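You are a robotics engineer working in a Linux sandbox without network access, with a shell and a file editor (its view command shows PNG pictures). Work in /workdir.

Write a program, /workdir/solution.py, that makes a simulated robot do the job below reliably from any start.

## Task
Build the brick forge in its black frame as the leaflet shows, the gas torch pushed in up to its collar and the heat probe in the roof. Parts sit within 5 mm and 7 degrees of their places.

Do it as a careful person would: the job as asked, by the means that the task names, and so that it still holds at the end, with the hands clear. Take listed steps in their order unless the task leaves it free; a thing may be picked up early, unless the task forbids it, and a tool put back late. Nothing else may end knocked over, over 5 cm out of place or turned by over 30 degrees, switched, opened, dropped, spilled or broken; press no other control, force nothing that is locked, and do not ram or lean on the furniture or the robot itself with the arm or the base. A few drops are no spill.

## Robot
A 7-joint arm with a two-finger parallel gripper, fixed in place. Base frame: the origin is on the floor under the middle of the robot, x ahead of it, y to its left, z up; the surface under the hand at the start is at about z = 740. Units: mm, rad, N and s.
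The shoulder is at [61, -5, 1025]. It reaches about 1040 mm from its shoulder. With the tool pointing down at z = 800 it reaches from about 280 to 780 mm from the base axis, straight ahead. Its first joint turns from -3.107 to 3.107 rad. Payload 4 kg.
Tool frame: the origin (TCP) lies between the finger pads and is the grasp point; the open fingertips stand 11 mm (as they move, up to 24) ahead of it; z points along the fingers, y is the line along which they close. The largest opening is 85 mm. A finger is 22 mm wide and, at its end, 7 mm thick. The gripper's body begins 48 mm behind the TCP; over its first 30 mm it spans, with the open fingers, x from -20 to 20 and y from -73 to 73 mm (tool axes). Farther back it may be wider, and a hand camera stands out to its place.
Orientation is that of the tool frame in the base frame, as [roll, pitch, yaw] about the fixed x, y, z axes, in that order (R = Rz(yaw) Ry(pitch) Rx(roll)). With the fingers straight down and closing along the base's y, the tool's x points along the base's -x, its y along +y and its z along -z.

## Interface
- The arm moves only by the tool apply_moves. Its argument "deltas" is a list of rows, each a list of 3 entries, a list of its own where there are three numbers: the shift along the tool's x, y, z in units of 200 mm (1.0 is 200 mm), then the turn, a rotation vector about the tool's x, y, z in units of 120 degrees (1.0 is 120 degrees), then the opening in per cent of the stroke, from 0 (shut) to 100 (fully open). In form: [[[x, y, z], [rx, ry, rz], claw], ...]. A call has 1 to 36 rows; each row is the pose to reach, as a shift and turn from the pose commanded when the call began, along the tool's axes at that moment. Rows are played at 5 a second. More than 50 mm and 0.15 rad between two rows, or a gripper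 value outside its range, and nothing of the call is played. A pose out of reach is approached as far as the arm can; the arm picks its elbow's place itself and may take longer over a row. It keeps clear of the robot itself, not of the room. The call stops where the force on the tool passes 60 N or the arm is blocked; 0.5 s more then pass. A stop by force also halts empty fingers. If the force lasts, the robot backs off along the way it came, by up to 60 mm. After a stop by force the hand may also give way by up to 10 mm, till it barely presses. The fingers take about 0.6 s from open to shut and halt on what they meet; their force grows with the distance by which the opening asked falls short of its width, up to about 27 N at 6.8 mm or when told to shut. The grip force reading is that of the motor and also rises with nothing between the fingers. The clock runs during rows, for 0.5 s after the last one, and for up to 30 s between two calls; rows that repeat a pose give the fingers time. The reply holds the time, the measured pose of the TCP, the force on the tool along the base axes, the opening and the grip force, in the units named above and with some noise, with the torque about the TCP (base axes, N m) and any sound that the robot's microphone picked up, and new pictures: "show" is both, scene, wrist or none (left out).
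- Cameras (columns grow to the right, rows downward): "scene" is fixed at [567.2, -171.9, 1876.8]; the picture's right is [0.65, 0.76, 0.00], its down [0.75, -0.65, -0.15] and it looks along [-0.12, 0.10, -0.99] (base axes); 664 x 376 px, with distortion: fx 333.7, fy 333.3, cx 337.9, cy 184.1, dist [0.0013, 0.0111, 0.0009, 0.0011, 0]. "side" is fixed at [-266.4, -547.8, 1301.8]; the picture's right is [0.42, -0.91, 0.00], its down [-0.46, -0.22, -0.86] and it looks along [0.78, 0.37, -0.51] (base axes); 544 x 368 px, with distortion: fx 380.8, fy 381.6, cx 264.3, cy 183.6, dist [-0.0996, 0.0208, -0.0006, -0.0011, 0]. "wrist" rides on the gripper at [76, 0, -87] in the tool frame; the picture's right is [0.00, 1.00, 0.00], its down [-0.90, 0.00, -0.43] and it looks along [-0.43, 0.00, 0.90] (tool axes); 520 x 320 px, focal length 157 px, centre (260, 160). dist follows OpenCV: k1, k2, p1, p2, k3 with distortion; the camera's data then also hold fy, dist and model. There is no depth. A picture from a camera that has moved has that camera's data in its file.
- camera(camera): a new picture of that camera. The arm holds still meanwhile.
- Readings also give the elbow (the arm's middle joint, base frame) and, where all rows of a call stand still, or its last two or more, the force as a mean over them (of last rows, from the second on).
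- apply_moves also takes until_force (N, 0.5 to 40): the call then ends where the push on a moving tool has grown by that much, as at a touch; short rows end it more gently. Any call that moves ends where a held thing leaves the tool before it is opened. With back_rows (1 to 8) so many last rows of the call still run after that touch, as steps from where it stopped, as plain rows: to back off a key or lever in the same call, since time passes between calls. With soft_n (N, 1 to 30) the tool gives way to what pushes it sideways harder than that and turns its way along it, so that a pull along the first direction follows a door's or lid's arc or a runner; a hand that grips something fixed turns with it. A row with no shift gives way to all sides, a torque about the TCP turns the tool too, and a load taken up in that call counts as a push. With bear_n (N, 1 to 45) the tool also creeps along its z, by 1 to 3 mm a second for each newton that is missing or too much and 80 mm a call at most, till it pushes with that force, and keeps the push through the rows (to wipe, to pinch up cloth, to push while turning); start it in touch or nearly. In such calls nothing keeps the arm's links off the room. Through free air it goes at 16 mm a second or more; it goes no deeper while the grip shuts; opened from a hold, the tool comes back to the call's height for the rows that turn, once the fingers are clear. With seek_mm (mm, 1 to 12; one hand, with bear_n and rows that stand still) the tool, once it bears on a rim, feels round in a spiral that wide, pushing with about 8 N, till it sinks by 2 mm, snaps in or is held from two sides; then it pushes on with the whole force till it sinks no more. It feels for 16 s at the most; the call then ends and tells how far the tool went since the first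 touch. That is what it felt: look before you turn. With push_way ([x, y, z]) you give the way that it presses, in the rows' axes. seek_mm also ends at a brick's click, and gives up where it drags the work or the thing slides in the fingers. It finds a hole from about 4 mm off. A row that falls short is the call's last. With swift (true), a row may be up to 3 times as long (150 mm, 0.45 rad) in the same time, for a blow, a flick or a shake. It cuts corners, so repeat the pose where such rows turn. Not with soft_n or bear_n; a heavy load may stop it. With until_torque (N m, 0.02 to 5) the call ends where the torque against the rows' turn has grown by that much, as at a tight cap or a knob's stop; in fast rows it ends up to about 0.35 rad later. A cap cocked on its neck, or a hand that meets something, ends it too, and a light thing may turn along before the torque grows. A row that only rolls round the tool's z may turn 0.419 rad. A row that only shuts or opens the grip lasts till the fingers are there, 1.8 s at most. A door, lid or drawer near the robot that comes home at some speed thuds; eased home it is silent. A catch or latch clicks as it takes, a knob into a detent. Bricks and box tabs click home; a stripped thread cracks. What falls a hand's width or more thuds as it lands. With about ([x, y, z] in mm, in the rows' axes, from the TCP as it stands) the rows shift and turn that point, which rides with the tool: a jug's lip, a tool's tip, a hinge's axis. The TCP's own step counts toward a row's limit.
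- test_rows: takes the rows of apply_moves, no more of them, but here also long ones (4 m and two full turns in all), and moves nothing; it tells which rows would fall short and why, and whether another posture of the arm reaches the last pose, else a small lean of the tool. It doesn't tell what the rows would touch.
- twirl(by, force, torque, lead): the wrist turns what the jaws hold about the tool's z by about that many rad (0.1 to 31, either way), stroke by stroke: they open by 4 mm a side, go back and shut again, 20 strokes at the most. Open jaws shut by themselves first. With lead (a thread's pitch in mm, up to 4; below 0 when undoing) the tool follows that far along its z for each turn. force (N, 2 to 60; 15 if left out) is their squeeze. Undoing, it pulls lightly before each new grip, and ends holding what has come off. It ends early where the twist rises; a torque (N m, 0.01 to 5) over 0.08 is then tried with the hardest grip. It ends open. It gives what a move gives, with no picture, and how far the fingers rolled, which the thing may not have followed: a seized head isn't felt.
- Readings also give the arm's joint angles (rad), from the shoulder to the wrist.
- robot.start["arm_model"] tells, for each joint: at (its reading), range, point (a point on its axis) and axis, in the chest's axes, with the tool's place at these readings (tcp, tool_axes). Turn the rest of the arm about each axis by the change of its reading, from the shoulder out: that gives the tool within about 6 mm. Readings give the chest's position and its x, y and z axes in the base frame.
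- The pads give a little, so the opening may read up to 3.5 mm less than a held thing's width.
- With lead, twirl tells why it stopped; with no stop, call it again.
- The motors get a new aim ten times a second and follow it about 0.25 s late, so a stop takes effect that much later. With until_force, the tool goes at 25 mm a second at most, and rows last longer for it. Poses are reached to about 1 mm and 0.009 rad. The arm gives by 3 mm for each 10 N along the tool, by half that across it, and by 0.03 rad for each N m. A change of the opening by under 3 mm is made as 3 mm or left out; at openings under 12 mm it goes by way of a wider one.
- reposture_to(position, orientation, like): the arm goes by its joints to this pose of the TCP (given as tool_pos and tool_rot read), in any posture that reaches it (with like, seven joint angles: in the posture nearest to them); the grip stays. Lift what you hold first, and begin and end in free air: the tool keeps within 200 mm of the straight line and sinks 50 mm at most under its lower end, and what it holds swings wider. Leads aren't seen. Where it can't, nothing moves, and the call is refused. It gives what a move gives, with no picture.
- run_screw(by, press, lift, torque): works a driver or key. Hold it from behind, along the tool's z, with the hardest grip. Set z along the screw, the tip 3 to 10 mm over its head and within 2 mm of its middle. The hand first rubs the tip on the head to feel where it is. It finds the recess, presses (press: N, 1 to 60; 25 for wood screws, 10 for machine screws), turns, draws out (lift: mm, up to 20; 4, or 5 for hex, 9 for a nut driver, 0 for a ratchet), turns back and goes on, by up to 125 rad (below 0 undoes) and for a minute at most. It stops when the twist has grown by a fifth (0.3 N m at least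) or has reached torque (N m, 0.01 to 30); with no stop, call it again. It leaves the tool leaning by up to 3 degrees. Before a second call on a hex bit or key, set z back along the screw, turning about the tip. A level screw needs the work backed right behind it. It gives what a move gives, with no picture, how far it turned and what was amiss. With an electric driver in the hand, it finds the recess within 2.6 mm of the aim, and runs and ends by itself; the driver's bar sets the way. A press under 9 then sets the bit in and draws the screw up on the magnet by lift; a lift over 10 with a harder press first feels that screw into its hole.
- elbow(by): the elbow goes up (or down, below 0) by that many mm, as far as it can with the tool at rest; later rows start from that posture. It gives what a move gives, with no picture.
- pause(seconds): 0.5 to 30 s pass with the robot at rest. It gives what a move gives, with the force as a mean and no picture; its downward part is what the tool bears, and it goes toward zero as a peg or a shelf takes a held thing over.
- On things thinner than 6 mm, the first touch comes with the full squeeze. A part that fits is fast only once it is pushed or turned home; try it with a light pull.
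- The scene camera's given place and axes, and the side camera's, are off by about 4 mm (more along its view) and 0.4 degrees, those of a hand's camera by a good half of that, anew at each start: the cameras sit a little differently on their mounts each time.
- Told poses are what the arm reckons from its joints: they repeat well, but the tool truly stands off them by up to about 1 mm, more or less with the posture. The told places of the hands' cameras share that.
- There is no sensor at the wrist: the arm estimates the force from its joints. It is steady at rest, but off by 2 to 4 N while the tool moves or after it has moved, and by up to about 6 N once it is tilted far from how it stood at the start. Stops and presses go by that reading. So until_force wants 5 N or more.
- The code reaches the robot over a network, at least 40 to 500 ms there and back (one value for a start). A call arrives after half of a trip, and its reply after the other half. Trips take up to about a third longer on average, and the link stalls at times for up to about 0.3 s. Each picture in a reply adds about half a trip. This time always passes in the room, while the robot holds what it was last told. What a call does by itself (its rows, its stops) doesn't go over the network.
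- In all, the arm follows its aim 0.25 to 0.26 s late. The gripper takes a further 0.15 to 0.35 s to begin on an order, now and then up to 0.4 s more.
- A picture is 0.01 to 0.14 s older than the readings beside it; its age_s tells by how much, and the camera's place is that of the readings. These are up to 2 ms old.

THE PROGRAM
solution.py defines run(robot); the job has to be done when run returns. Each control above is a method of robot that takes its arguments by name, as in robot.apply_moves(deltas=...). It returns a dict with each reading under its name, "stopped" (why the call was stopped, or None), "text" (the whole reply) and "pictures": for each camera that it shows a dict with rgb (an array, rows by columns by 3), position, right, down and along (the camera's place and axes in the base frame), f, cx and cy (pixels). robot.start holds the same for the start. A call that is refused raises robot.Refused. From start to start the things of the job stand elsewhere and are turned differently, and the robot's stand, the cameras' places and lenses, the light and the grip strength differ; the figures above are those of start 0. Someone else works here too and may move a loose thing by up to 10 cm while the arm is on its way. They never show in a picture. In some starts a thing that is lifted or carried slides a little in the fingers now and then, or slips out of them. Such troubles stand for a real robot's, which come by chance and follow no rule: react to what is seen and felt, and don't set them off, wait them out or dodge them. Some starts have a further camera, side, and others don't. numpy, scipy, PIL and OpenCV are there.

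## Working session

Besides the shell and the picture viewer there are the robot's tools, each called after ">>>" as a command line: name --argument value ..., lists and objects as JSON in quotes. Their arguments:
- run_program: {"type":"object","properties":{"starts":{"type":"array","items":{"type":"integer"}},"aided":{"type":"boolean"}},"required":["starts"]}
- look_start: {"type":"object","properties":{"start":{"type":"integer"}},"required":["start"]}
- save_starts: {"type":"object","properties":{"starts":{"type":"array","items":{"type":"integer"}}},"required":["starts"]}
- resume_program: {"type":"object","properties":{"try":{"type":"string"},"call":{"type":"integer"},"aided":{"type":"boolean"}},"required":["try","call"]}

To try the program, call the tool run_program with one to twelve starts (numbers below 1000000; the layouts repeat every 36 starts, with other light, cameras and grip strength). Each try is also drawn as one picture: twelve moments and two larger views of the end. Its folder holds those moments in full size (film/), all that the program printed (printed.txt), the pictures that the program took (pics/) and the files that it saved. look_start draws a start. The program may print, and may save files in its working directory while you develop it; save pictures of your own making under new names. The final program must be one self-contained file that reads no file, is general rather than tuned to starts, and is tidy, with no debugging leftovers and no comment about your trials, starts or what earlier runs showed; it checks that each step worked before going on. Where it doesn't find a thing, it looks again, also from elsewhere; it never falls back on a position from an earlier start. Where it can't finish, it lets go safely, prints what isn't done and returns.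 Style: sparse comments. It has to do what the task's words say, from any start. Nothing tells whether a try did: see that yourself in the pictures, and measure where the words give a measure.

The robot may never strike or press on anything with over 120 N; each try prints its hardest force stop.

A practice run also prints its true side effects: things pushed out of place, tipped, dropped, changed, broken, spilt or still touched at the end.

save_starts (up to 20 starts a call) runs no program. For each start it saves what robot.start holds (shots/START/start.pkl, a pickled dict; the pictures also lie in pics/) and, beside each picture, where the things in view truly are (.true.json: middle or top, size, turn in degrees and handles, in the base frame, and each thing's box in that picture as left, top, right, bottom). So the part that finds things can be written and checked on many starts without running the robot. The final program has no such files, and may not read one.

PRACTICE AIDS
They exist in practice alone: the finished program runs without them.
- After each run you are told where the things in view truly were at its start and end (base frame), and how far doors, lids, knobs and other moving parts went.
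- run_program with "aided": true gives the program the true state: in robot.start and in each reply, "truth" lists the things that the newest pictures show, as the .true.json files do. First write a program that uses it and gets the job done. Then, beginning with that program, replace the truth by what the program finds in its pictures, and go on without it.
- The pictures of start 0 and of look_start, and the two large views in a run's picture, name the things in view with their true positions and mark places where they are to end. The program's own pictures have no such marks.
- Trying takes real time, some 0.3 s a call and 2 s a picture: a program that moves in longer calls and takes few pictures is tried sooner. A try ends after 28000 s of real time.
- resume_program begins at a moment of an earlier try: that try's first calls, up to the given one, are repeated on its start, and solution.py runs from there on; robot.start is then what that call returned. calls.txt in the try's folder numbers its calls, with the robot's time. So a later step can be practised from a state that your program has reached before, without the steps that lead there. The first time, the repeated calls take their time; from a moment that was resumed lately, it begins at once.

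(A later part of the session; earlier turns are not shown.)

```bash
cd /workdir && cat src/f_arm.py src/d_kin.py tools/dev.py tools/brief.sh tools/show.sh tools/lg.py tools/multi.py tools/mkres.py tools/ed.py
```

```text
# ---------------------------------------------------------------- moving

class Arm:
    def __init__(self, robot):
        self.robot, self.state = robot, robot.start
        self.kin = Kinematics(robot.start)
        self.aim = self.T
        self.jaws = 85.0
        self.camera = Camera()
        self.lens = inv(self.T) @ View(robot.start["pictures"]["wrist"], self.camera).told

    @property
    def T(self):
        return pose(self.state["tool_pos"], Rotation.from_euler("xyz", self.state["tool_rot"]).as_matrix())

    @property
    def opening(self):
        return float(np.clip(self.state["opening"], 0, 85))

    @property
    def in_posture(self):
        q = self.kin.joints(self.T)
        return q is not None and np.abs(q - self.state["joint angles"]).max() < 0.6

    def play(self, poses, jaws=None, **options):
        """Plays the poses as rows; tells whether the arm got to the last one."""
        self.jaws = self.jaws if jaws is None else float(np.clip(jaws, 0, 85))
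        for i in range(0, len(poses), 36):
            steps = [inv(self.aim) @ T for T in poses[i:i + 36]]
            rows = [[(D[:3, 3] / 200).tolist(), (rotvec(D[:3, :3]) / np.radians(120)).tolist(), self.jaws / 0.85]
                    for D in steps]
            self.state = self.robot.apply_moves(deltas=rows, **options)
            self.aim = poses[i:i + 36][-1]
            far, angle = apart(self.aim, self.T)
            if self.state["stopped"] or far > 10 or angle > 0.06:
                self.aim = self.T
                return False
        return True

    def cruise(self, poses, jaws=None):
        """Plays a long way in stretches, and raises the elbow again wherever it has swung out to the side."""
        for stretch in np.array_split(poses, -(-len(poses) // 12)):
            if not self.play(list(stretch), jaws):
                return False
            q, elbow = self.kin.joints(self.T), self.state["elbow"] - self.kin.shoulder
            if q is not None and abs(elbow @ heading(q[0] + np.pi / 2)) > 70:
                self.state = self.robot.elbow(by=max(0, self.kin.upper * np.cos(q[1]) - elbow[2]) + 15)
        return True

    def follow(self, poses, jaws=None, **options):
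        return self.play(through(self.aim, poses), jaws, **options)

    def grip(self, jaws):
        self.play([self.aim], jaws)

    def aimed(self, eye, z, x):
        """The tool's pose with the axes z and x that puts the camera at eye."""
        T = facing(eye, z, x)
        return shifted(T, -T[:3, :3] @ self.lens[:3, 3])

    def look(self):
        return View(self.robot.camera(camera="wrist")["pictures"]["wrist"], self.camera, self.T, self.opening)

    def reposture(self, T):
        angles = Rotation.from_matrix(T[:3, :3]).as_euler("xyz")
        self.state = self.robot.reposture_to(position=T[:3, 3].tolist(), orientation=angles.tolist(),
                                             like=self.kin.joints(T).tolist())
        self.aim = T if apart(T, self.T)[0] < 4 else self.T


# ---------------------------------------------------------------- the arm's reach

class Kinematics:
    """The arm with its elbow up, in the upright plane through shoulder and wrist."""

    def __init__(self, start):
        model = start["arm_model"]
        points = np.array(model["point"]) + start["chest position"]
        self.shoulder = np.r_[points[0, :2], points[1, 2]]
        self.upper = np.linalg.norm(points[3] - points[1])
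        self.fore = np.linalg.norm(points[5] - points[3])
        self.tool = np.linalg.norm(np.array(model["tcp"]) - model["point"][5])
        self.limits = np.array(model["range"])

    def joints(self, T):
        z = T[:3, 2]
        w = T[:3, 3] - self.tool * z - self.shoulder
        far = np.linalg.norm(w)
        c = (far ** 2 - self.upper ** 2 - self.fore ** 2) / (2 * self.upper * self.fore)
        if abs(c) > 1 or np.hypot(w[0], w[1]) < 150:
            return None
        q1, q4 = azimuth(w), np.arccos(c)
        q2 = np.arccos(w[2] / far) - np.arctan2(self.fore * np.sin(q4), self.upper + self.fore * c)
        left, fore = heading(q1 + np.pi / 2), np.sin(q2 + q4) * heading(q1) + np.cos(q2 + q4) * EZ
        hinge = unit(np.cross(fore, z))
        q5 = np.arctan2(-np.dot(np.cross(left, hinge), fore), np.dot(left, hinge))
        x = np.cross(z, hinge)
        q7 = np.arctan2(-np.dot(np.cross(x, T[:3, 0]), z), np.dot(x, T[:3, 0]))
        return np.array([q1, q2, 0, q4, q5, np.arccos(np.clip(np.dot(fore, z), -1, 1)), q7])

    def pose(self, q):
        out, left = heading(q[0]), heading(q[0] + np.pi / 2)
        upper, fore = (np.sin(a) * out + np.cos(a) * EZ for a in (q[1], q[1] + q[3]))
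        hinge = rot(-fore * q[4]) @ left
        z = rot(hinge * q[5]) @ fore
        x = rot(-z * q[6]) @ np.cross(z, hinge)
        return facing(self.shoulder + self.upper * upper + self.fore * fore + self.tool * z, z, x)

    def ease(self, T):
        """How far, in rad, the pose keeps from joint limits and from stretched postures; below 0 it is out of reach."""
        q = self.joints(T)
        if q is None:
            return -1.0
        return min((q - self.limits[:, 0]).min() - 0.1, (self.limits[:, 1] - q).min() - 0.1,
                   q[3] - 0.25, q[5] - 0.2, 2.2 - abs(q[4]))

    def within(self, T):
        """The pose, drawn toward the shoulder as far as the arm's length demands."""
        w = T[:3, 3] - self.tool * T[:3, 2] - self.shoulder
        allowed = np.sqrt(max(((self.upper + self.fore) * 0.989) ** 2 - w[2] ** 2, 0))
        return shifted(T, -heading(azimuth(w)) * max(0, np.hypot(w[0], w[1]) - allowed))

    def sweep(self, A, B):
        """Rows from A to B along which the joints turn evenly."""
        qa, qb = self.joints(A), self.joints(B)
        if qa is None or qb is None or (apart(A, B)[0] < 90 and apart(A, B)[1] < 0.4):
            return between(A, B)
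        shares = np.linspace(0, 1, 41)
        fine = [self.pose(qa + (qb - qa) * f) for f in shares]
        s = np.cumsum([0] + [max(np.divide(apart(a, b), (44, 0.13))) for a, b in zip(fine, fine[1:])])
        n = int(np.ceil(s[-1]))
        return [self.pose(qa + (qb - qa) * f) for f in np.interp(np.arange(1, n + 1) / n * s[-1], s, shares)]


# ---- dev logging
import pickle, time, traceback
ELBOW=False; _LOG=[]; _LINES=[]; _t0=time.time(); _job=[None]; _truth=[None]; _w=[0]
def _say(*a):
    _LINES.append(' '.join(str(x) for x in a))
    open('dev.txt','w').write('\n'.join(_LINES)+'\n')
def _r(v,n=1): return str(np.round(np.asarray(v,float),n).tolist()).replace(' ','')
def _wrap(cls,name,after=None,before=None):
    f=getattr(cls,name)
    def g(self,*a,**k):
        c=before(self,*a,**k) if before else None
        r=f(self,*a,**k)
        if after: after(self,r,c,*a,**k)
        return r
    setattr(cls,name,g)
def _look(self):
    r=self.robot.camera(camera='wrist'); p=r['pictures']['wrist']; _truth[0]=r.get('truth')
    v=View(p,self.camera,self.T,self.opening); v.index=len(_LOG)
    _LOG.append(dict(p,tool=self.T,opening=self.opening,truth=r.get('truth'),notes=[]))
    return v
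Arm.look=_look
def _note(view,tag):
    j=_job[0]; w=j.world
    _LOG[view.index]['notes'].append(dict(tag=tag,mount=j.arm.camera.mount.copy(),table=j.arm.camera.table.copy(),things=[(t.name,t.T.copy(),t.shape.boxes.h[0]) for t in w.things],held=j.held and w.things.index(j.held),G=j.G,width=j.width,board=(w.table,w.half)))
def _vs(thing):
    tr=_truth[0]
    if isinstance(tr,dict): tr=tr.get('things')
    if not tr: return ''
    c=[t for t in tr if thing.name in t['name']]
    if not c: return ''
    t=min(c,key=lambda t:np.linalg.norm(thing.at-t['centre']))
    return 'vs truth '+_r(thing.at-t['centre'])+f" tilt {t.get('tilt')}"
def _play(self,r,c,poses,jaws=None,**o):
    s=self.state; D=inv(poses[-1])@self.T
    q=self.kin.joints(self.T); dq=0 if q is None else np.abs(q-s['joint angles']).max()
    lat=0 if q is None else (s['elbow']-self.kin.shoulder)@heading(q[0]+np.pi/2)
    if ELBOW and len(poses)>3: _say(f"   t{s['time_s']:.0f} rows {len(poses)} lat {lat:.0f} dq {dq:.2f} off {_r(self.T[:3,3]-poses[-1][:3,3])}")
    if s['stopped'] or not r or (jaws==0 and _job[0].held is None and abs(s['opening']-_w[0])>1.5) or abs(np.array(s['ft_force'])).max()>6: _say(f"   t{s['time_s']:.0f} play {len(poses)} jaws {self.jaws:.0f}/{s['opening']:.1f} {list(o.values()) or ''} off {_r(self.T[:3,3]-poses[-1][:3,3])} {_r(1000*rotvec(D[:3,:3]),0)} F {_r(s['ft_force'],0)}",(s['stopped'] or '')[:60],[l for l in s['text'].split('\n') if 'sound' in l.lower() or 'heard' in l.lower()] or '')
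_wrap(Arm,'play',_play)
def _held(self,r,c,view,*a):
    D=inv(c)@self.G; _note(view,'held'); t=self.held
    _say(f'  #{view.index} held {t.name} shift {_r(D[:3,3])} turn {_r(1000*rotvec(D[:3,:3]),0)} support {support(t,[view],self.world.things):.2f}',_vs(t),'in frame',_r(apply(inv(self.world.frame.T),t.at)))
_wrap(Job,'see_held',_held,lambda self,view,*a:(_note(view,'pre-held'),self.G.copy())[1])
_wrap(Job,'see_forge',lambda self,r,c,view:(_note(view,'forge'),_say(f'  #{view.index} forge {_r((inv(c)@self.world.frame.T)[:3,3],2)} {1000*rotvec((inv(c)@self.world.frame.T)[:3,:3])[2]:.1f}')),lambda self,view:self.world.frame.T.copy())
_wrap(Job,'confirm',lambda self,r,c,t,view:(_note(view,'confirm'),_say(f'  #{view.index} confirm {t.name} {_r(t.at)} moved {_r(t.at-c[:3,3])} support {support(t,[view],self.world.things):.2f} colour {agreement(t,[view],self.world.things):.2f}',_vs(t))),lambda self,t,view:(_note(view,'pre-confirm'),t.T.copy())[1])
def _stays(thing,views,scene,f=stays):
    r=f(thing,views,scene)
    if not r: _say('  NOT STAYING',thing.name,_r(thing.at,0),f'{support(thing,views,scene):.2f} {agreement(thing,views,scene):.2f}')
    return r
stays=_stays
_wrap(Finder,'anywhere',lambda self,r,c,shape:_say('  ANYWHERE',shape.name,*[(_r(t.at,0),_r(t.T[2,:3],2),round(support(t,self.views,self.known),2),_vs(t)) for t in r]))
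_wrap(Job,'check_placed',lambda self,r,c,views:([_note(v,'placed') for v in views],_say('PLACED',*[f'{support(t,views,self.world.things):.2f}' for t in self.world.placed.values()])))
def _stock(self,r,c,views):
    for v in views: _note(v,'stock')
    _say('STOCK',r,len(self.world.loose),[t.name[:5] for t in self.world.fixed],'holes',*[_r([t.hole[0]/max(t.hole[1],.01),t.hole[1]],2) for t in self.world.loose if t.shape is WALL],'crown',*[_r([hole_signs(t,a,6,views,self.world.things) for a in (0,2)],2) for t in self.world.loose if t.shape is CROWN])
_wrap(Job,'take_stock',_stock)
_wrap(Job,'take',None,lambda self,t,g,s:_w.__setitem__(0,g.width))
_wrap(Job,'measure_frame',lambda self,r,c,views:([_note(v,'frame') for v in r],_say('FRAME',_r(self.world.frame.at),_r(np.degrees(azimuth(self.world.frame.T[:3,0])),2),'moved',_r(self.world.frame.at-c),'mount',_r(self.arm.camera.mount*[1,1,1,1000,1000,1000]))),lambda self,views:self.world.frame.at.copy())
_wrap(Job,'carry_out',None,lambda self,m:_say('PUSH',m.thing.name,_r(m.down[-1][:3,3]),_r(m.end[:3,3]),_r(m.end[:3,2],2)) if isinstance(m,Push) else _say(f"MOVE {m[0].name} -> {m[2].name if m[2] else 'aside'} cost {m[1].cost:.1f} width {m[1].width} open {m[1].opening} G {_r(m[1].G[:3,3],0)} z {_r(m[1].T[:3,2],2)} real {time.time()-_t0:.0f}"))
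def _err(self,r,c,world,thing):
    if np.abs(r).max()>40: return
    if _job[0].held is None: _note(type('V',(),dict(index=len(_LOG)-1)),'accept')
    _say(f'  #{len(_LOG)-1} ERROR {self.name} mean {_r(r.mean(0))} max {_r(np.abs(r).max(0))}',_vs(thing))
_wrap(Step,'error',_err)
_init=Trouble.__init__
def _tr(self,*a): _say('TROUBLE',*a); Exception.__init__(self,*a)
Trouble.__init__=_tr
def _setup(self,r,c,robot):
    _job[0]=self; f=robot.elbow
    def elbow(by):
        a=self.arm.T; r=f(by=by); self.arm.state=r; q=self.kin.joints(self.arm.T)
        if ELBOW: _say(f"   t{r['time_s']:.0f} ELBOW by {by:.0f} lat {(r['elbow']-self.kin.shoulder)@heading(q[0]+np.pi/2):.0f} moved {_r(self.arm.T[:3,3]-a[:3,3])}",r['stopped'] or '',r['text'][:100].replace('\n',' '))
        return r
    robot.elbow=elbow
_wrap(Job,'__init__',_setup)
_run=run
def run(robot):
    try: _run(robot)
    except Exception: _say(traceback.format_exc()); raise
    finally:
        _say(f'END real {time.time()-_t0:.0f}')
        pickle.dump(_LOG,open('log.pkl','wb'))
        w=_job[0].world
        if w is not None: pickle.dump(w.frame.T,open('frame.pkl','wb'))
#!/bin/sh
./show.sh $1 | grep -v " forge \| ERROR \| held .*shift\| confirm \|^STOCK True" | sed 's/stopped in row \([0-9]*\): the force on the tool changed.*/TOUCH\1/; s/stopped in row \([0-9]*\): the held thing left the tool; the commande/LEFT\1/; s/ cost / c/; s/ width / w/; s/ open / o/; s/ real / @/; s/ brick//g' | cut -c1-140
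#!/bin/sh
d=/workdir/runs/$1; [ -d $d ] || d=$(ls -d /workdir/runs/$1* | tail -1)
cut -c1-190 $d/dev.txt | sed 's/support/s/; s/vs truth/tr/; s/ in frame / f/; s/\.0\([],]\)/\1/g'
from sv import *
ALL={s.name:s for s in (FRAME,HOLDER,CRADLE,LEAFLET,HEARTH,WALL,BACK,ROOF,CROWN,DOOR,TORCH,PROBE)}
def rundir(r): return (glob.glob(f'/workdir/runs/{r}') or sorted(glob.glob(f'/workdir/runs/{r}*')))[-1] if not str(r).startswith('/') else r
def load(r): return pickle.load(open(rundir(r)+'/log.pkl','rb'))
def state(L,i,tag=-1):
    p=L[i]; notes=p['notes']
    k=i
    while not notes and k>0: k-=1; notes=L[k]['notes']
    n=notes[tag] if isinstance(tag,int) else [x for x in notes if x['tag']==tag][-1]
    cam=Camera(); cam.mount[:]=n['mount']; cam.table=n['table']
    v=View(p,cam,p['tool'],p['opening'])
    things=[Thing(ALL.get(a) or Shape('clutter',Boxes([0,0,h[2]],h)),T.copy()) for a,T,h in n['things']]
    return v,things,n
def sheet(r,idx,z=1.5,cols=2,out='/tmp/s.png',over=True,box=None):
    L=load(r); ims=[]
    for i in idx:
        tag=-1
        if isinstance(i,tuple): i,tag=i
        v,things,n=state(L,i,tag)
        im=overlay(v,[t for t in things if t.name!='clutter'] if over else [],z); im=np.uint8(255*(im/255)**0.8)
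        if box: im=im[int(box[1]*z):int(box[3]*z),int(box[0]*z):int(box[2]*z)].copy()
        cv2.putText(im,f'{i} {n["tag"]}',(4,16),0,0.55,(0,255,0),1); ims.append(im)
    while len(ims)%cols: ims.append(0*ims[0])
    save(out,np.vstack([np.hstack(ims[k:k+cols]) for k in range(0,len(ims),cols)]))
if __name__=='__main__':
    sheet(sys.argv[1],eval(sys.argv[2]),*map(eval,sys.argv[3:]))
def world_of(L,i,tag=-1):
    v,things,n=state(L,i,tag)
    st=pickle.load(open(sorted(glob.glob('/workdir/shots/*/start.pkl'))[0],'rb'))
    w=World(Kinematics(st),*n['board']); w.frame=things[0]
    for t in things[1:]:
        s=next((s for s in STEPS if s.shape is t.shape and s not in w.placed and s.seated(w,t,1.5)),None)
        if s and things.index(t)!=n['held']: w.placed[s]=t
        else: (w.loose if t.shape in PARTS else w.fixed).append(t)
    return w,v,(things[n['held']] if n['held'] else None),n
from lg import *
def multi(items,z=2,cols=3,box=None,over=True):
    ims=[]
    for r,i,*tag in items:
        L=load(r); v,things,n=state(L,i,tag[0] if tag else -1)
        im=overlay(v,[t for t in things if t.name!='clutter'] if over else [],z); im=np.uint8(255*(im/255)**0.8)
        if box: im=im[int(box[1]*z):int(box[3]*z),int(box[0]*z):int(box[2]*z)].copy()
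        cv2.putText(im,f'{r} {i} {n["tag"]}',(4,16),0,0.5,(0,255,0),1); ims.append(im)
    while len(ims)%cols: ims.append(0*ims[0])
    save('/tmp/s.png',np.vstack([np.hstack(ims[k:k+cols]) for k in range(0,len(ims),cols)]))
"""mkres.py run look [extra code]: builds a solution.py that resumes with that look's world"""
from lg import *
import base64,subprocess
r,i=sys.argv[1],int(sys.argv[2]); L=load(r); v,things,n=state(L,i)
s=rundir(r).split('start')[-1]; st=pickle.load(open(f'/workdir/shots/{s}/start.pkl','rb'))
class R: start=st
j=Job(R); span=j.table_span()
st=dict(st,pictures={'wrist':st['pictures']['wrist']})
subprocess.run(['/workdir/build.sh'])
open('/workdir/solution.py','a').write('\n_BLOB=%r\n'%base64.b64encode(pickle.dumps(dict(start=st,note=n,span=span)))+open('/workdir/tools/resume.py').read()+'\n'+(sys.argv[3] if len(sys.argv)>3 else ''))
cams=[l.split()[0] for l in open(rundir(r)+'/calls.txt') if 'camera' in l]; print('call',cams[i])
import re,os
os.chdir('/workdir')
def sub(path, old, new, count=1):
    s=open(path).read()
    assert old in s, (path, old[:70])
    open(path,'w').write(s.replace(old,new,count))
def method(path,name,new):
    s=open(path).read()
    m=re.search(r'    def %s\(self.*?(?=\n    def |\n    @|\n    # ---|\n\n\S|\Z)'%name,s,re.S)
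    assert m,name
    open(path,'w').write(s[:m.start()]+new.strip('\n')+'\n'+s[m.end():])
def function(path,name,new):
    s=open(path).read()
    m=re.search(r'^def %s\(.*?(?=\n\n\S|\Z)'%name,s,re.S|re.M)
    assert m,name
    open(path,'w').write(s[:m.start()]+new.strip('\n')+'\n'+s[m.end():])
A,B,C,D,E,F,G,H=('src/'+x for x in ('a_geom.py','b_models.py','c_vision.py','d_kin.py','e_detect.py','f_arm.py','g_plan.py','h_job.py'))
```

>>> run_program --starts '[27,16,17,20,21,23,25,26,28,30]' --aided true

```text
start 27: the program ran to its end; ended at 611 s after 293 calls; force stops 0; side effects: none; picture: runs/020_start27/film.png
truly, at the start (base frame, mm): hearth slab middle [713.0, -79.0, 751.0], turned -100.0 degrees; plain wall brick middle [444.0, 69.0, 778.0], turned 52.0 degrees; drilled wall brick middle [718.0, 150.0, 778.0], turned -28.0 degrees; back brick middle [464.0, -343.0, 770.0], turned -111.0 degrees; roof brick middle [424.0, 206.0, 756.0], turned 163.0 degrees; door brick middle [567.0, -30.0, 781.0], turned 87.0 degrees; roof brick middle [436.0, -433.0, 756.0], turned 7.0 degrees; door brick middle [451.0, -30.0, 781.0], turned -78.0 degrees; drilled roof brick middle [704.0, -452.0, 766.0], turned -154.0 degrees; gas torch middle [545.0, -515.0, 776.0], turned -90.0 degrees; heat probe middle [553.0, -325.0, 753.0], turned 111.0 degrees
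truly, at the end (base frame, mm): hearth slab middle [575.0, -190.0, 765.0], turned -90.0 degrees; plain wall brick middle [575.0, -144.0, 798.0], turned 90.0 degrees; drilled wall brick middle [576.0, -235.0, 798.0], turned 90.0 degrees; back brick middle [636.0, -190.0, 806.0], turned 90.0 degrees; roof brick middle [522.0, -190.0, 852.0], turned -90.0 degrees; door brick middle [477.0, -230.0, 795.0], turned -90.0 degrees; roof brick middle [628.0, -190.0, 852.0], turned 90.0 degrees; door brick middle [477.0, -150.0, 795.0], turned 90.0 degrees; drilled roof brick middle [575.0, -190.0, 862.0], turned -90.0 degrees; gas torch middle [576.0, -311.0, 798.0], turned -90.0 degrees; heat probe middle [575.0, -191.0, 868.0], turned -35.0 degrees; leaflet middle [909.0, -210.0, 873.0], turned -90.0 degrees
drilled roof brick: something new lies near the drilled roof brick
the forge is built

start 16: the program ran to its end; ended at 526 s after 260 calls; force stops 0; side effects: none; picture: runs/020_start16/film.png
truly, at the start (base frame, mm): hearth slab middle [534.0, 326.0, 751.0], turned -94.0 degrees; plain wall brick middle [635.0, 64.0, 778.0], turned 149.0 degrees; drilled wall brick middle [543.0, 475.0, 778.0], turned -69.0 degrees; back brick middle [310.0, 324.0, 770.0], turned -98.0 degrees; roof brick middle [382.0, 460.0, 756.0], turned -107.0 degrees; door brick middle [385.0, 309.0, 781.0], turned 37.0 degrees; roof brick middle [353.0, -216.0, 756.0], turned -116.0 degrees; door brick middle [282.0, 190.0, 781.0], turned 113.0 degrees; drilled roof brick middle [385.0, -19.0, 766.0], turned -162.0 degrees; gas torch middle [445.0, -165.0, 776.0], turned -90.0 degrees; heat probe middle [302.0, 93.0, 750.0], turned 3.0 degrees
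truly, at the end (base frame, mm): hearth slab middle [476.0, 161.0, 765.0], turned -90.0 degrees; plain wall brick middle [476.0, 205.0, 798.0], turned -90.0 degrees; drilled wall brick middle [476.0, 115.0, 798.0], turned 90.0 degrees; back brick middle [536.0, 161.0, 806.0], turned 90.0 degrees; roof brick middle [528.0, 161.0, 852.0], turned 90.0 degrees; door brick middle [379.0, 120.0, 795.0], turned -90.0 degrees; roof brick middle [423.0, 161.0, 852.0], turned 90.0 degrees; door brick middle [379.0, 201.0, 795.0], turned -90.0 degrees; drilled roof brick middle [476.0, 164.0, 862.0], turned 89.0 degrees; gas torch middle [476.0, 39.0, 798.0], turned -90.0 degrees; heat probe middle [476.0, 165.0, 868.0], turned 45.0 degrees; leaflet middle [813.0, 155.0, 873.0], turned -89.0 degrees
the forge is built

start 17: the program ran to its end; ended at 843 s after 398 calls; force stops 0; side effects: none; picture: runs/020_start17/film.png
truly, at the start (base frame, mm): hearth slab middle [378.0, 271.0, 751.0], turned 178.0 degrees; plain wall brick middle [667.0, 332.0, 778.0], turned -65.0 degrees; drilled wall brick middle [636.0, 487.0, 778.0], turned -34.0 degrees; back brick middle [707.0, 126.0, 770.0], turned -155.0 degrees; roof brick middle [527.0, 334.0, 756.0], turned -66.0 degrees; door brick middle [449.0, -158.0, 781.0], turned -20.0 degrees; roof brick middle [446.0, -262.0, 756.0], turned 110.0 degrees; door brick middle [481.0, -82.0, 781.0], turned -130.0 degrees; drilled roof brick middle [679.0, -171.0, 766.0], turned 137.0 degrees; gas torch middle [545.0, -215.0, 776.0], turned -90.0 degrees; heat probe middle [726.0, 24.0, 750.0], turned 97.0 degrees
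truly, at the end (base frame, mm): hearth slab middle [576.0, 111.0, 765.0], turned -90.0 degrees; plain wall brick middle [576.0, 154.0, 798.0], turned -90.0 degrees; drilled wall brick middle [576.0, 66.0, 798.0], turned -90.0 degrees; back brick middle [635.0, 109.0, 806.0], turned 90.0 degrees; roof brick middle [628.0, 110.0, 852.0], turned -90.0 degrees; door brick middle [479.0, 70.0, 795.0], turned -90.0 degrees; roof brick middle [524.0, 111.0, 852.0], turned -90.0 degrees; door brick middle [479.0, 152.0, 795.0], turned -90.0 degrees; drilled roof brick middle [574.0, 110.0, 862.0], turned 90.0 degrees; gas torch middle [576.0, -11.0, 798.0], turned -90.0 degrees; heat probe middle [574.0, 111.0, 868.0], turned -156.0 degrees; leaflet middle [902.0, 65.0, 873.0], turned -90.0 degrees
gas torch: the gas torch has slipped out of the fingers
right door: the door brick has slipped out of the fingers
right door: the door brick has slipped out of the fingers
the left door seems to be out of its place
the forge is built

start 20: the program ran to its end; ended at 711 s after 335 calls; force stops 0; side effects: none; picture: runs/020_start20/film.png
truly, at the start (base frame, mm): hearth slab middle [580.0, 476.0, 751.0], turned 136.0 degrees; plain wall brick middle [381.0, 330.0, 778.0], turned 6.0 degrees; drilled wall brick middle [558.0, 646.0, 778.0], turned -51.0 degrees; back brick middle [710.0, 329.0, 770.0], turned 168.0 degrees; roof brick middle [413.0, 516.0, 756.0], turned 21.0 degrees; door brick middle [358.0, 137.0, 781.0], turned 157.0 degrees; roof brick middle [443.0, 18.0, 756.0], turned -173.0 degrees; door brick middle [679.0, 245.0, 781.0], turned -120.0 degrees; drilled roof brick middle [702.0, -123.0, 766.0], turned 123.0 degrees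; gas torch middle [732.0, 76.0, 759.0], turned -81.0 degrees; heat probe middle [479.0, 136.0, 750.0], turned 108.0 degrees
truly, at the end (base frame, mm): hearth slab middle [576.0, 261.0, 765.0], turned 90.0 degrees; plain wall brick middle [576.0, 305.0, 798.0], turned -89.0 degrees; drilled wall brick middle [576.0, 217.0, 798.0], turned -90.0 degrees; back brick middle [636.0, 261.0, 806.0], turned 90.0 degrees; roof brick middle [523.0, 260.0, 852.0], turned 90.0 degrees; door brick middle [478.0, 301.0, 795.0], turned -90.0 degrees; roof brick middle [628.0, 261.0, 852.0], turned 90.0 degrees; door brick middle [479.0, 220.0, 795.0], turned 90.0 degrees; drilled roof brick middle [576.0, 261.0, 862.0], turned -90.0 degrees; gas torch middle [576.0, 140.0, 798.0], turned -91.0 degrees; heat probe middle [577.0, 261.0, 868.0], turned 169.0 degrees
hearth slab: the fingers met something on their way to the hearth slab
gas torch: something new lies near the gas torch
the forge is built

start 21: the program ran to its end; ended at 799 s after 354 calls; force stops 0; side effects: none; picture: runs/020_start21/film.png
truly, at the start (base frame, mm): hearth slab middle [690.0, 294.0, 751.0], turned 179.0 degrees; plain wall brick middle [536.0, 337.0, 778.0], turned -58.0 degrees; drilled wall brick middle [676.0, 555.0, 778.0], turned -10.0 degrees; back brick middle [416.0, 295.0, 770.0], turned 83.0 degrees; roof brick middle [474.0, 451.0, 756.0], turned 3.0 degrees; door brick middle [640.0, 78.0, 781.0], turned -5.0 degrees; roof brick middle [367.0, -235.0, 756.0], turned 82.0 degrees; door brick middle [395.0, -13.0, 781.0], turned 129.0 degrees; drilled roof brick middle [679.0, -51.0, 766.0], turned 103.0 degrees; gas torch middle [528.0, -246.0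, 759.0], turned -154.0 degrees; heat probe middle [671.0, -241.0, 750.0], turned -34.0 degrees
truly, at the end (base frame, mm): hearth slab middle [526.0, 161.0, 765.0], turned -90.0 degrees; plain wall brick middle [526.0, 206.0, 798.0], turned -90.0 degrees; drilled wall brick middle [525.0, 115.0, 798.0], turned 90.0 degrees; back brick middle [586.0, 159.0, 806.0], turned 91.0 degrees; roof brick middle [578.0, 161.0, 852.0], turned -90.0 degrees; door brick middle [429.0, 119.0, 795.0], turned -90.0 degrees; roof brick middle [473.0, 161.0, 852.0], turned -90.0 degrees; door brick middle [428.0, 201.0, 795.0], turned -90.0 degrees; drilled roof brick middle [524.0, 161.0, 862.0], turned -90.0 degrees; gas torch middle [526.0, 39.0, 798.0], turned -90.0 degrees; heat probe middle [524.0, 161.0, 868.0], turned 179.0 degrees; leaflet middle [847.0, 212.0, 873.0], turned -92.0 degrees
drilled wall: something new lies near the wall brick
drilled wall: the wall brick has slipped out of the fingers
back brick: the back brick has slipped out of the fingers
left door: the door brick has slipped out of the fingers
the forge is built

start 23: the program ran to its end; ended at 751 s after 336 calls; force stops 0; side effects: none; picture: runs/020_start23/film.png
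truly, at the start (base frame, mm): hearth slab middle [564.0, 287.0, 751.0], turned 93.0 degrees; plain wall brick middle [591.0, 367.0, 778.0], turned 89.0 degrees; drilled wall brick middle [607.0, 516.0, 778.0], turned 164.0 degrees; back brick middle [460.0, 433.0, 770.0], turned -43.0 degrees; roof brick middle [407.0, 228.0, 756.0], turned 85.0 degrees; door brick middle [697.0, 50.0, 781.0], turned 7.0 degrees; roof brick middle [443.0, -305.0, 756.0], turned -103.0 degrees; door brick middle [467.0, -87.0, 781.0], turned 28.0 degrees; drilled roof brick middle [664.0, -222.0, 766.0], turned -86.0 degrees; gas torch middle [545.0, -215.0, 776.0], turned -90.0 degrees; heat probe middle [470.0, -12.0, 750.0], turned -114.0 degrees
truly, at the end (base frame, mm): hearth slab middle [575.0, 110.0, 765.0], turned 90.0 degrees; plain wall brick middle [576.0, 156.0, 798.0], turned -90.0 degrees; drilled wall brick middle [576.0, 66.0, 798.0], turned -90.0 degrees; back brick middle [636.0, 110.0, 806.0], turned 90.0 degrees; roof brick middle [628.0, 111.0, 852.0], turned -90.0 degrees; door brick middle [479.0, 70.0, 795.0], turned -90.0 degrees; roof brick middle [523.0, 110.0, 852.0], turned 90.0 degrees; door brick middle [477.0, 152.0, 795.0], turned 90.0 degrees; drilled roof brick middle [575.0, 110.0, 862.0], turned -90.0 degrees; gas torch middle [576.0, -10.0, 798.0], turned -90.0 degrees; heat probe middle [576.0, 110.0, 868.0], turned 32.0 degrees; leaflet middle [896.0, 110.0, 873.0], turned -91.0 degrees
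drilled wall: the wall brick has slipped out of the fingers
front roof brick: the roof brick has slipped out of the fingers
right door: the door brick has slipped out of the fingers
the forge is built

start 25: the program ran to its end; ended at 445 s after 237 calls; force stops 0; side effects: none; picture: runs/020_start25/film.png
truly, at the start (base frame, mm): hearth slab middle [380.0, 362.0, 751.0], turned -1.0 degrees; plain wall brick middle [703.0, 300.0, 778.0], turned 70.0 degrees; drilled wall brick middle [658.0, 435.0, 778.0], turned -179.0 degrees; back brick middle [722.0, 120.0, 770.0], turned -179.0 degrees; roof brick middle [523.0, 429.0, 756.0], turned -60.0 degrees; door brick middle [397.0, 183.0, 781.0], turned 15.0 degrees; roof brick middle [437.0, -186.0, 756.0], turned 117.0 degrees; door brick middle [392.0, 86.0, 781.0], turned -129.0 degrees; drilled roof brick middle [724.0, -174.0, 766.0], turned -90.0 degrees; gas torch middle [612.0, -265.0, 759.0], turned -72.0 degrees; heat probe middle [468.0, 0.0, 750.0], turned -135.0 degrees
truly, at the end (base frame, mm): hearth slab middle [576.0, 110.0, 765.0], turned 90.0 degrees; plain wall brick middle [576.0, 156.0, 798.0], turned 90.0 degrees; drilled wall brick middle [576.0, 65.0, 798.0], turned -90.0 degrees; back brick middle [636.0, 110.0, 806.0], turned 90.0 degrees; roof brick middle [628.0, 110.0, 852.0], turned -90.0 degrees; door brick middle [479.0, 151.0, 795.0], turned -90.0 degrees; roof brick middle [523.0, 109.0, 852.0], turned 90.0 degrees; door brick middle [479.0, 70.0, 795.0], turned 90.0 degrees; drilled roof brick middle [576.0, 110.0, 862.0], turned 90.0 degrees; gas torch middle [576.0, -11.0, 798.0], turned -90.0 degrees; heat probe middle [576.0,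 111.0, 868.0], turned -156.0 degrees; leaflet middle [901.0, 36.0, 873.0], turned -92.0 degrees
the forge is built

start 26: the program ran to its end; ended at 504 s after 261 calls; force stops 0; side effects: none; picture: runs/020_start26/film.png
truly, at the start (base frame, mm): hearth slab middle [403.0, 536.0, 751.0], turned 93.0 degrees; plain wall brick middle [246.0, 441.0, 778.0], turned -100.0 degrees; drilled wall brick middle [311.0, 714.0, 778.0], turned 16.0 degrees; back brick middle [269.0, 284.0, 770.0], turned -65.0 degrees; roof brick middle [164.0, 574.0, 756.0], turned 24.0 degrees; door brick middle [472.0, 175.0, 781.0], turned -106.0 degrees; roof brick middle [603.0, 11.0, 756.0], turned 107.0 degrees; door brick middle [363.0, 216.0, 781.0], turned 155.0 degrees; drilled roof brick middle [789.0, 162.0, 766.0], turned -32.0 degrees; gas torch middle [657.0, 225.0, 759.0], turned 49.0 degrees; heat probe middle [499.0, 81.0, 750.0], turned -56.0 degrees
truly, at the end (base frame, mm): hearth slab middle [470.0, 343.0, 765.0], turned -45.0 degrees; plain wall brick middle [439.0, 376.0, 798.0], turned -45.0 degrees; drilled wall brick middle [502.0, 311.0, 798.0], turned 135.0 degrees; back brick middle [513.0, 386.0, 806.0], turned 135.0 degrees; roof brick middle [433.0, 305.0, 852.0], turned -45.0 degrees; door brick middle [431.0, 247.0, 795.0], turned 135.0 degrees; roof brick middle [507.0, 381.0, 852.0], turned -45.0 degrees; door brick middle [373.0, 304.0, 795.0], turned 135.0 degrees; drilled roof brick middle [470.0, 343.0, 862.0], turned -45.0 degrees; gas torch middle [556.0, 257.0, 798.0], turned -45.0 degrees; heat probe middle [469.0, 343.0, 868.0], turned -143.0 degrees; leaflet middle [655.0, 573.0, 873.0], turned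 -49.0 degrees
back roof brick: the roof brick has slipped out of the fingers
the forge is built

start 28: the program ran to its end; ended at 516 s after 265 calls; force stops 0; side effects: none; picture: runs/020_start28/film.png
truly, at the start (base frame, mm): hearth slab middle [569.0, 255.0, 751.0], turned 87.0 degrees; plain wall brick middle [721.0, 373.0, 778.0], turned -110.0 degrees; drilled wall brick middle [481.0, 531.0, 778.0], turned 100.0 degrees; back brick middle [613.0, 528.0, 770.0], turned 76.0 degrees; roof brick middle [430.0, 411.0, 756.0], turned -133.0 degrees; door brick middle [619.0, -195.0, 781.0], turned -17.0 degrees; roof brick middle [461.0, -252.0, 756.0], turned 121.0 degrees; door brick middle [400.0, -5.0, 781.0], turned -45.0 degrees; drilled roof brick middle [712.0, -217.0, 766.0], turned -65.0 degrees; gas torch middle [724.0, 67.0, 759.0], turned 89.0 degrees; heat probe middle [673.0, 162.0, 750.0], turned 167.0 degrees
truly, at the end (base frame, mm): hearth slab middle [576.0, 111.0, 765.0], turned 90.0 degrees; plain wall brick middle [575.0, 156.0, 798.0], turned 90.0 degrees; drilled wall brick middle [576.0, 67.0, 798.0], turned -90.0 degrees; back brick middle [636.0, 113.0, 806.0], turned 90.0 degrees; roof brick middle [628.0, 110.0, 852.0], turned 90.0 degrees; door brick middle [478.0, 69.0, 795.0], turned 90.0 degrees; roof brick middle [522.0, 110.0, 852.0], turned 90.0 degrees; door brick middle [477.0, 151.0, 795.0], turned 90.0 degrees; drilled roof brick middle [574.0, 110.0, 862.0], turned 90.0 degrees; gas torch middle [576.0, -10.0, 798.0], turned -90.0 degrees; heat probe middle [574.0, 111.0, 868.0], turned 136.0 degrees; leaflet middle [896.0, 67.0, 873.0], turned -96.0 degrees
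the forge is built

start 30: the program ran to its end; ended at 2667 s after 1640 calls; force stops 0; side effects: none; picture: runs/020_start30/film.png
truly, at the start (base frame, mm): hearth slab middle [563.0, 337.0, 751.0], turned -80.0 degrees; plain wall brick middle [337.0, 246.0, 778.0], turned -170.0 degrees; drilled wall brick middle [371.0, 498.0, 778.0], turned -19.0 degrees; back brick middle [658.0, 264.0, 770.0], turned -176.0 degrees; roof brick middle [600.0, 487.0, 756.0], turned -144.0 degrees; door brick middle [670.0, 39.0, 781.0], turned -166.0 degrees; roof brick middle [364.0, -62.0, 756.0], turned -83.0 degrees; door brick middle [328.0, 110.0, 781.0], turned 5.0 degrees; drilled roof brick middle [650.0, -91.0, 766.0], turned 40.0 degrees; gas torch middle [441.0, -261.0, 759.0], turned -158.0 degrees; heat probe middle [672.0, 122.0, 750.0], turned 105.0 degrees
truly, at the end (base frame, mm): hearth slab middle [526.0, 161.0, 765.0], turned -90.0 degrees; plain wall brick middle [525.0, 206.0, 798.0], turned -90.0 degrees; drilled wall brick middle [524.0, 114.0, 798.0], turned -90.0 degrees; back brick middle [586.0, 163.0, 806.0], turned 90.0 degrees; roof brick middle [472.0, 159.0, 852.0], turned 89.0 degrees; door brick middle [670.0, 39.0, 781.0], turned -166.0 degrees; roof brick middle [572.0, 72.0, 800.0], turned 78.0 degrees; door brick middle [328.0, 110.0, 781.0], turned 5.0 degrees; drilled roof brick middle [530.0, 152.0, 862.0], turned 81.0 degrees; gas torch middle [445.0, -308.0, 759.0], turned -39.0 degrees; heat probe middle [672.0, 122.0, 750.0], turned 105.0 degrees
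stopped: the gas torch could not be placed
not done: gas torch, heat probe, left door, right door
```

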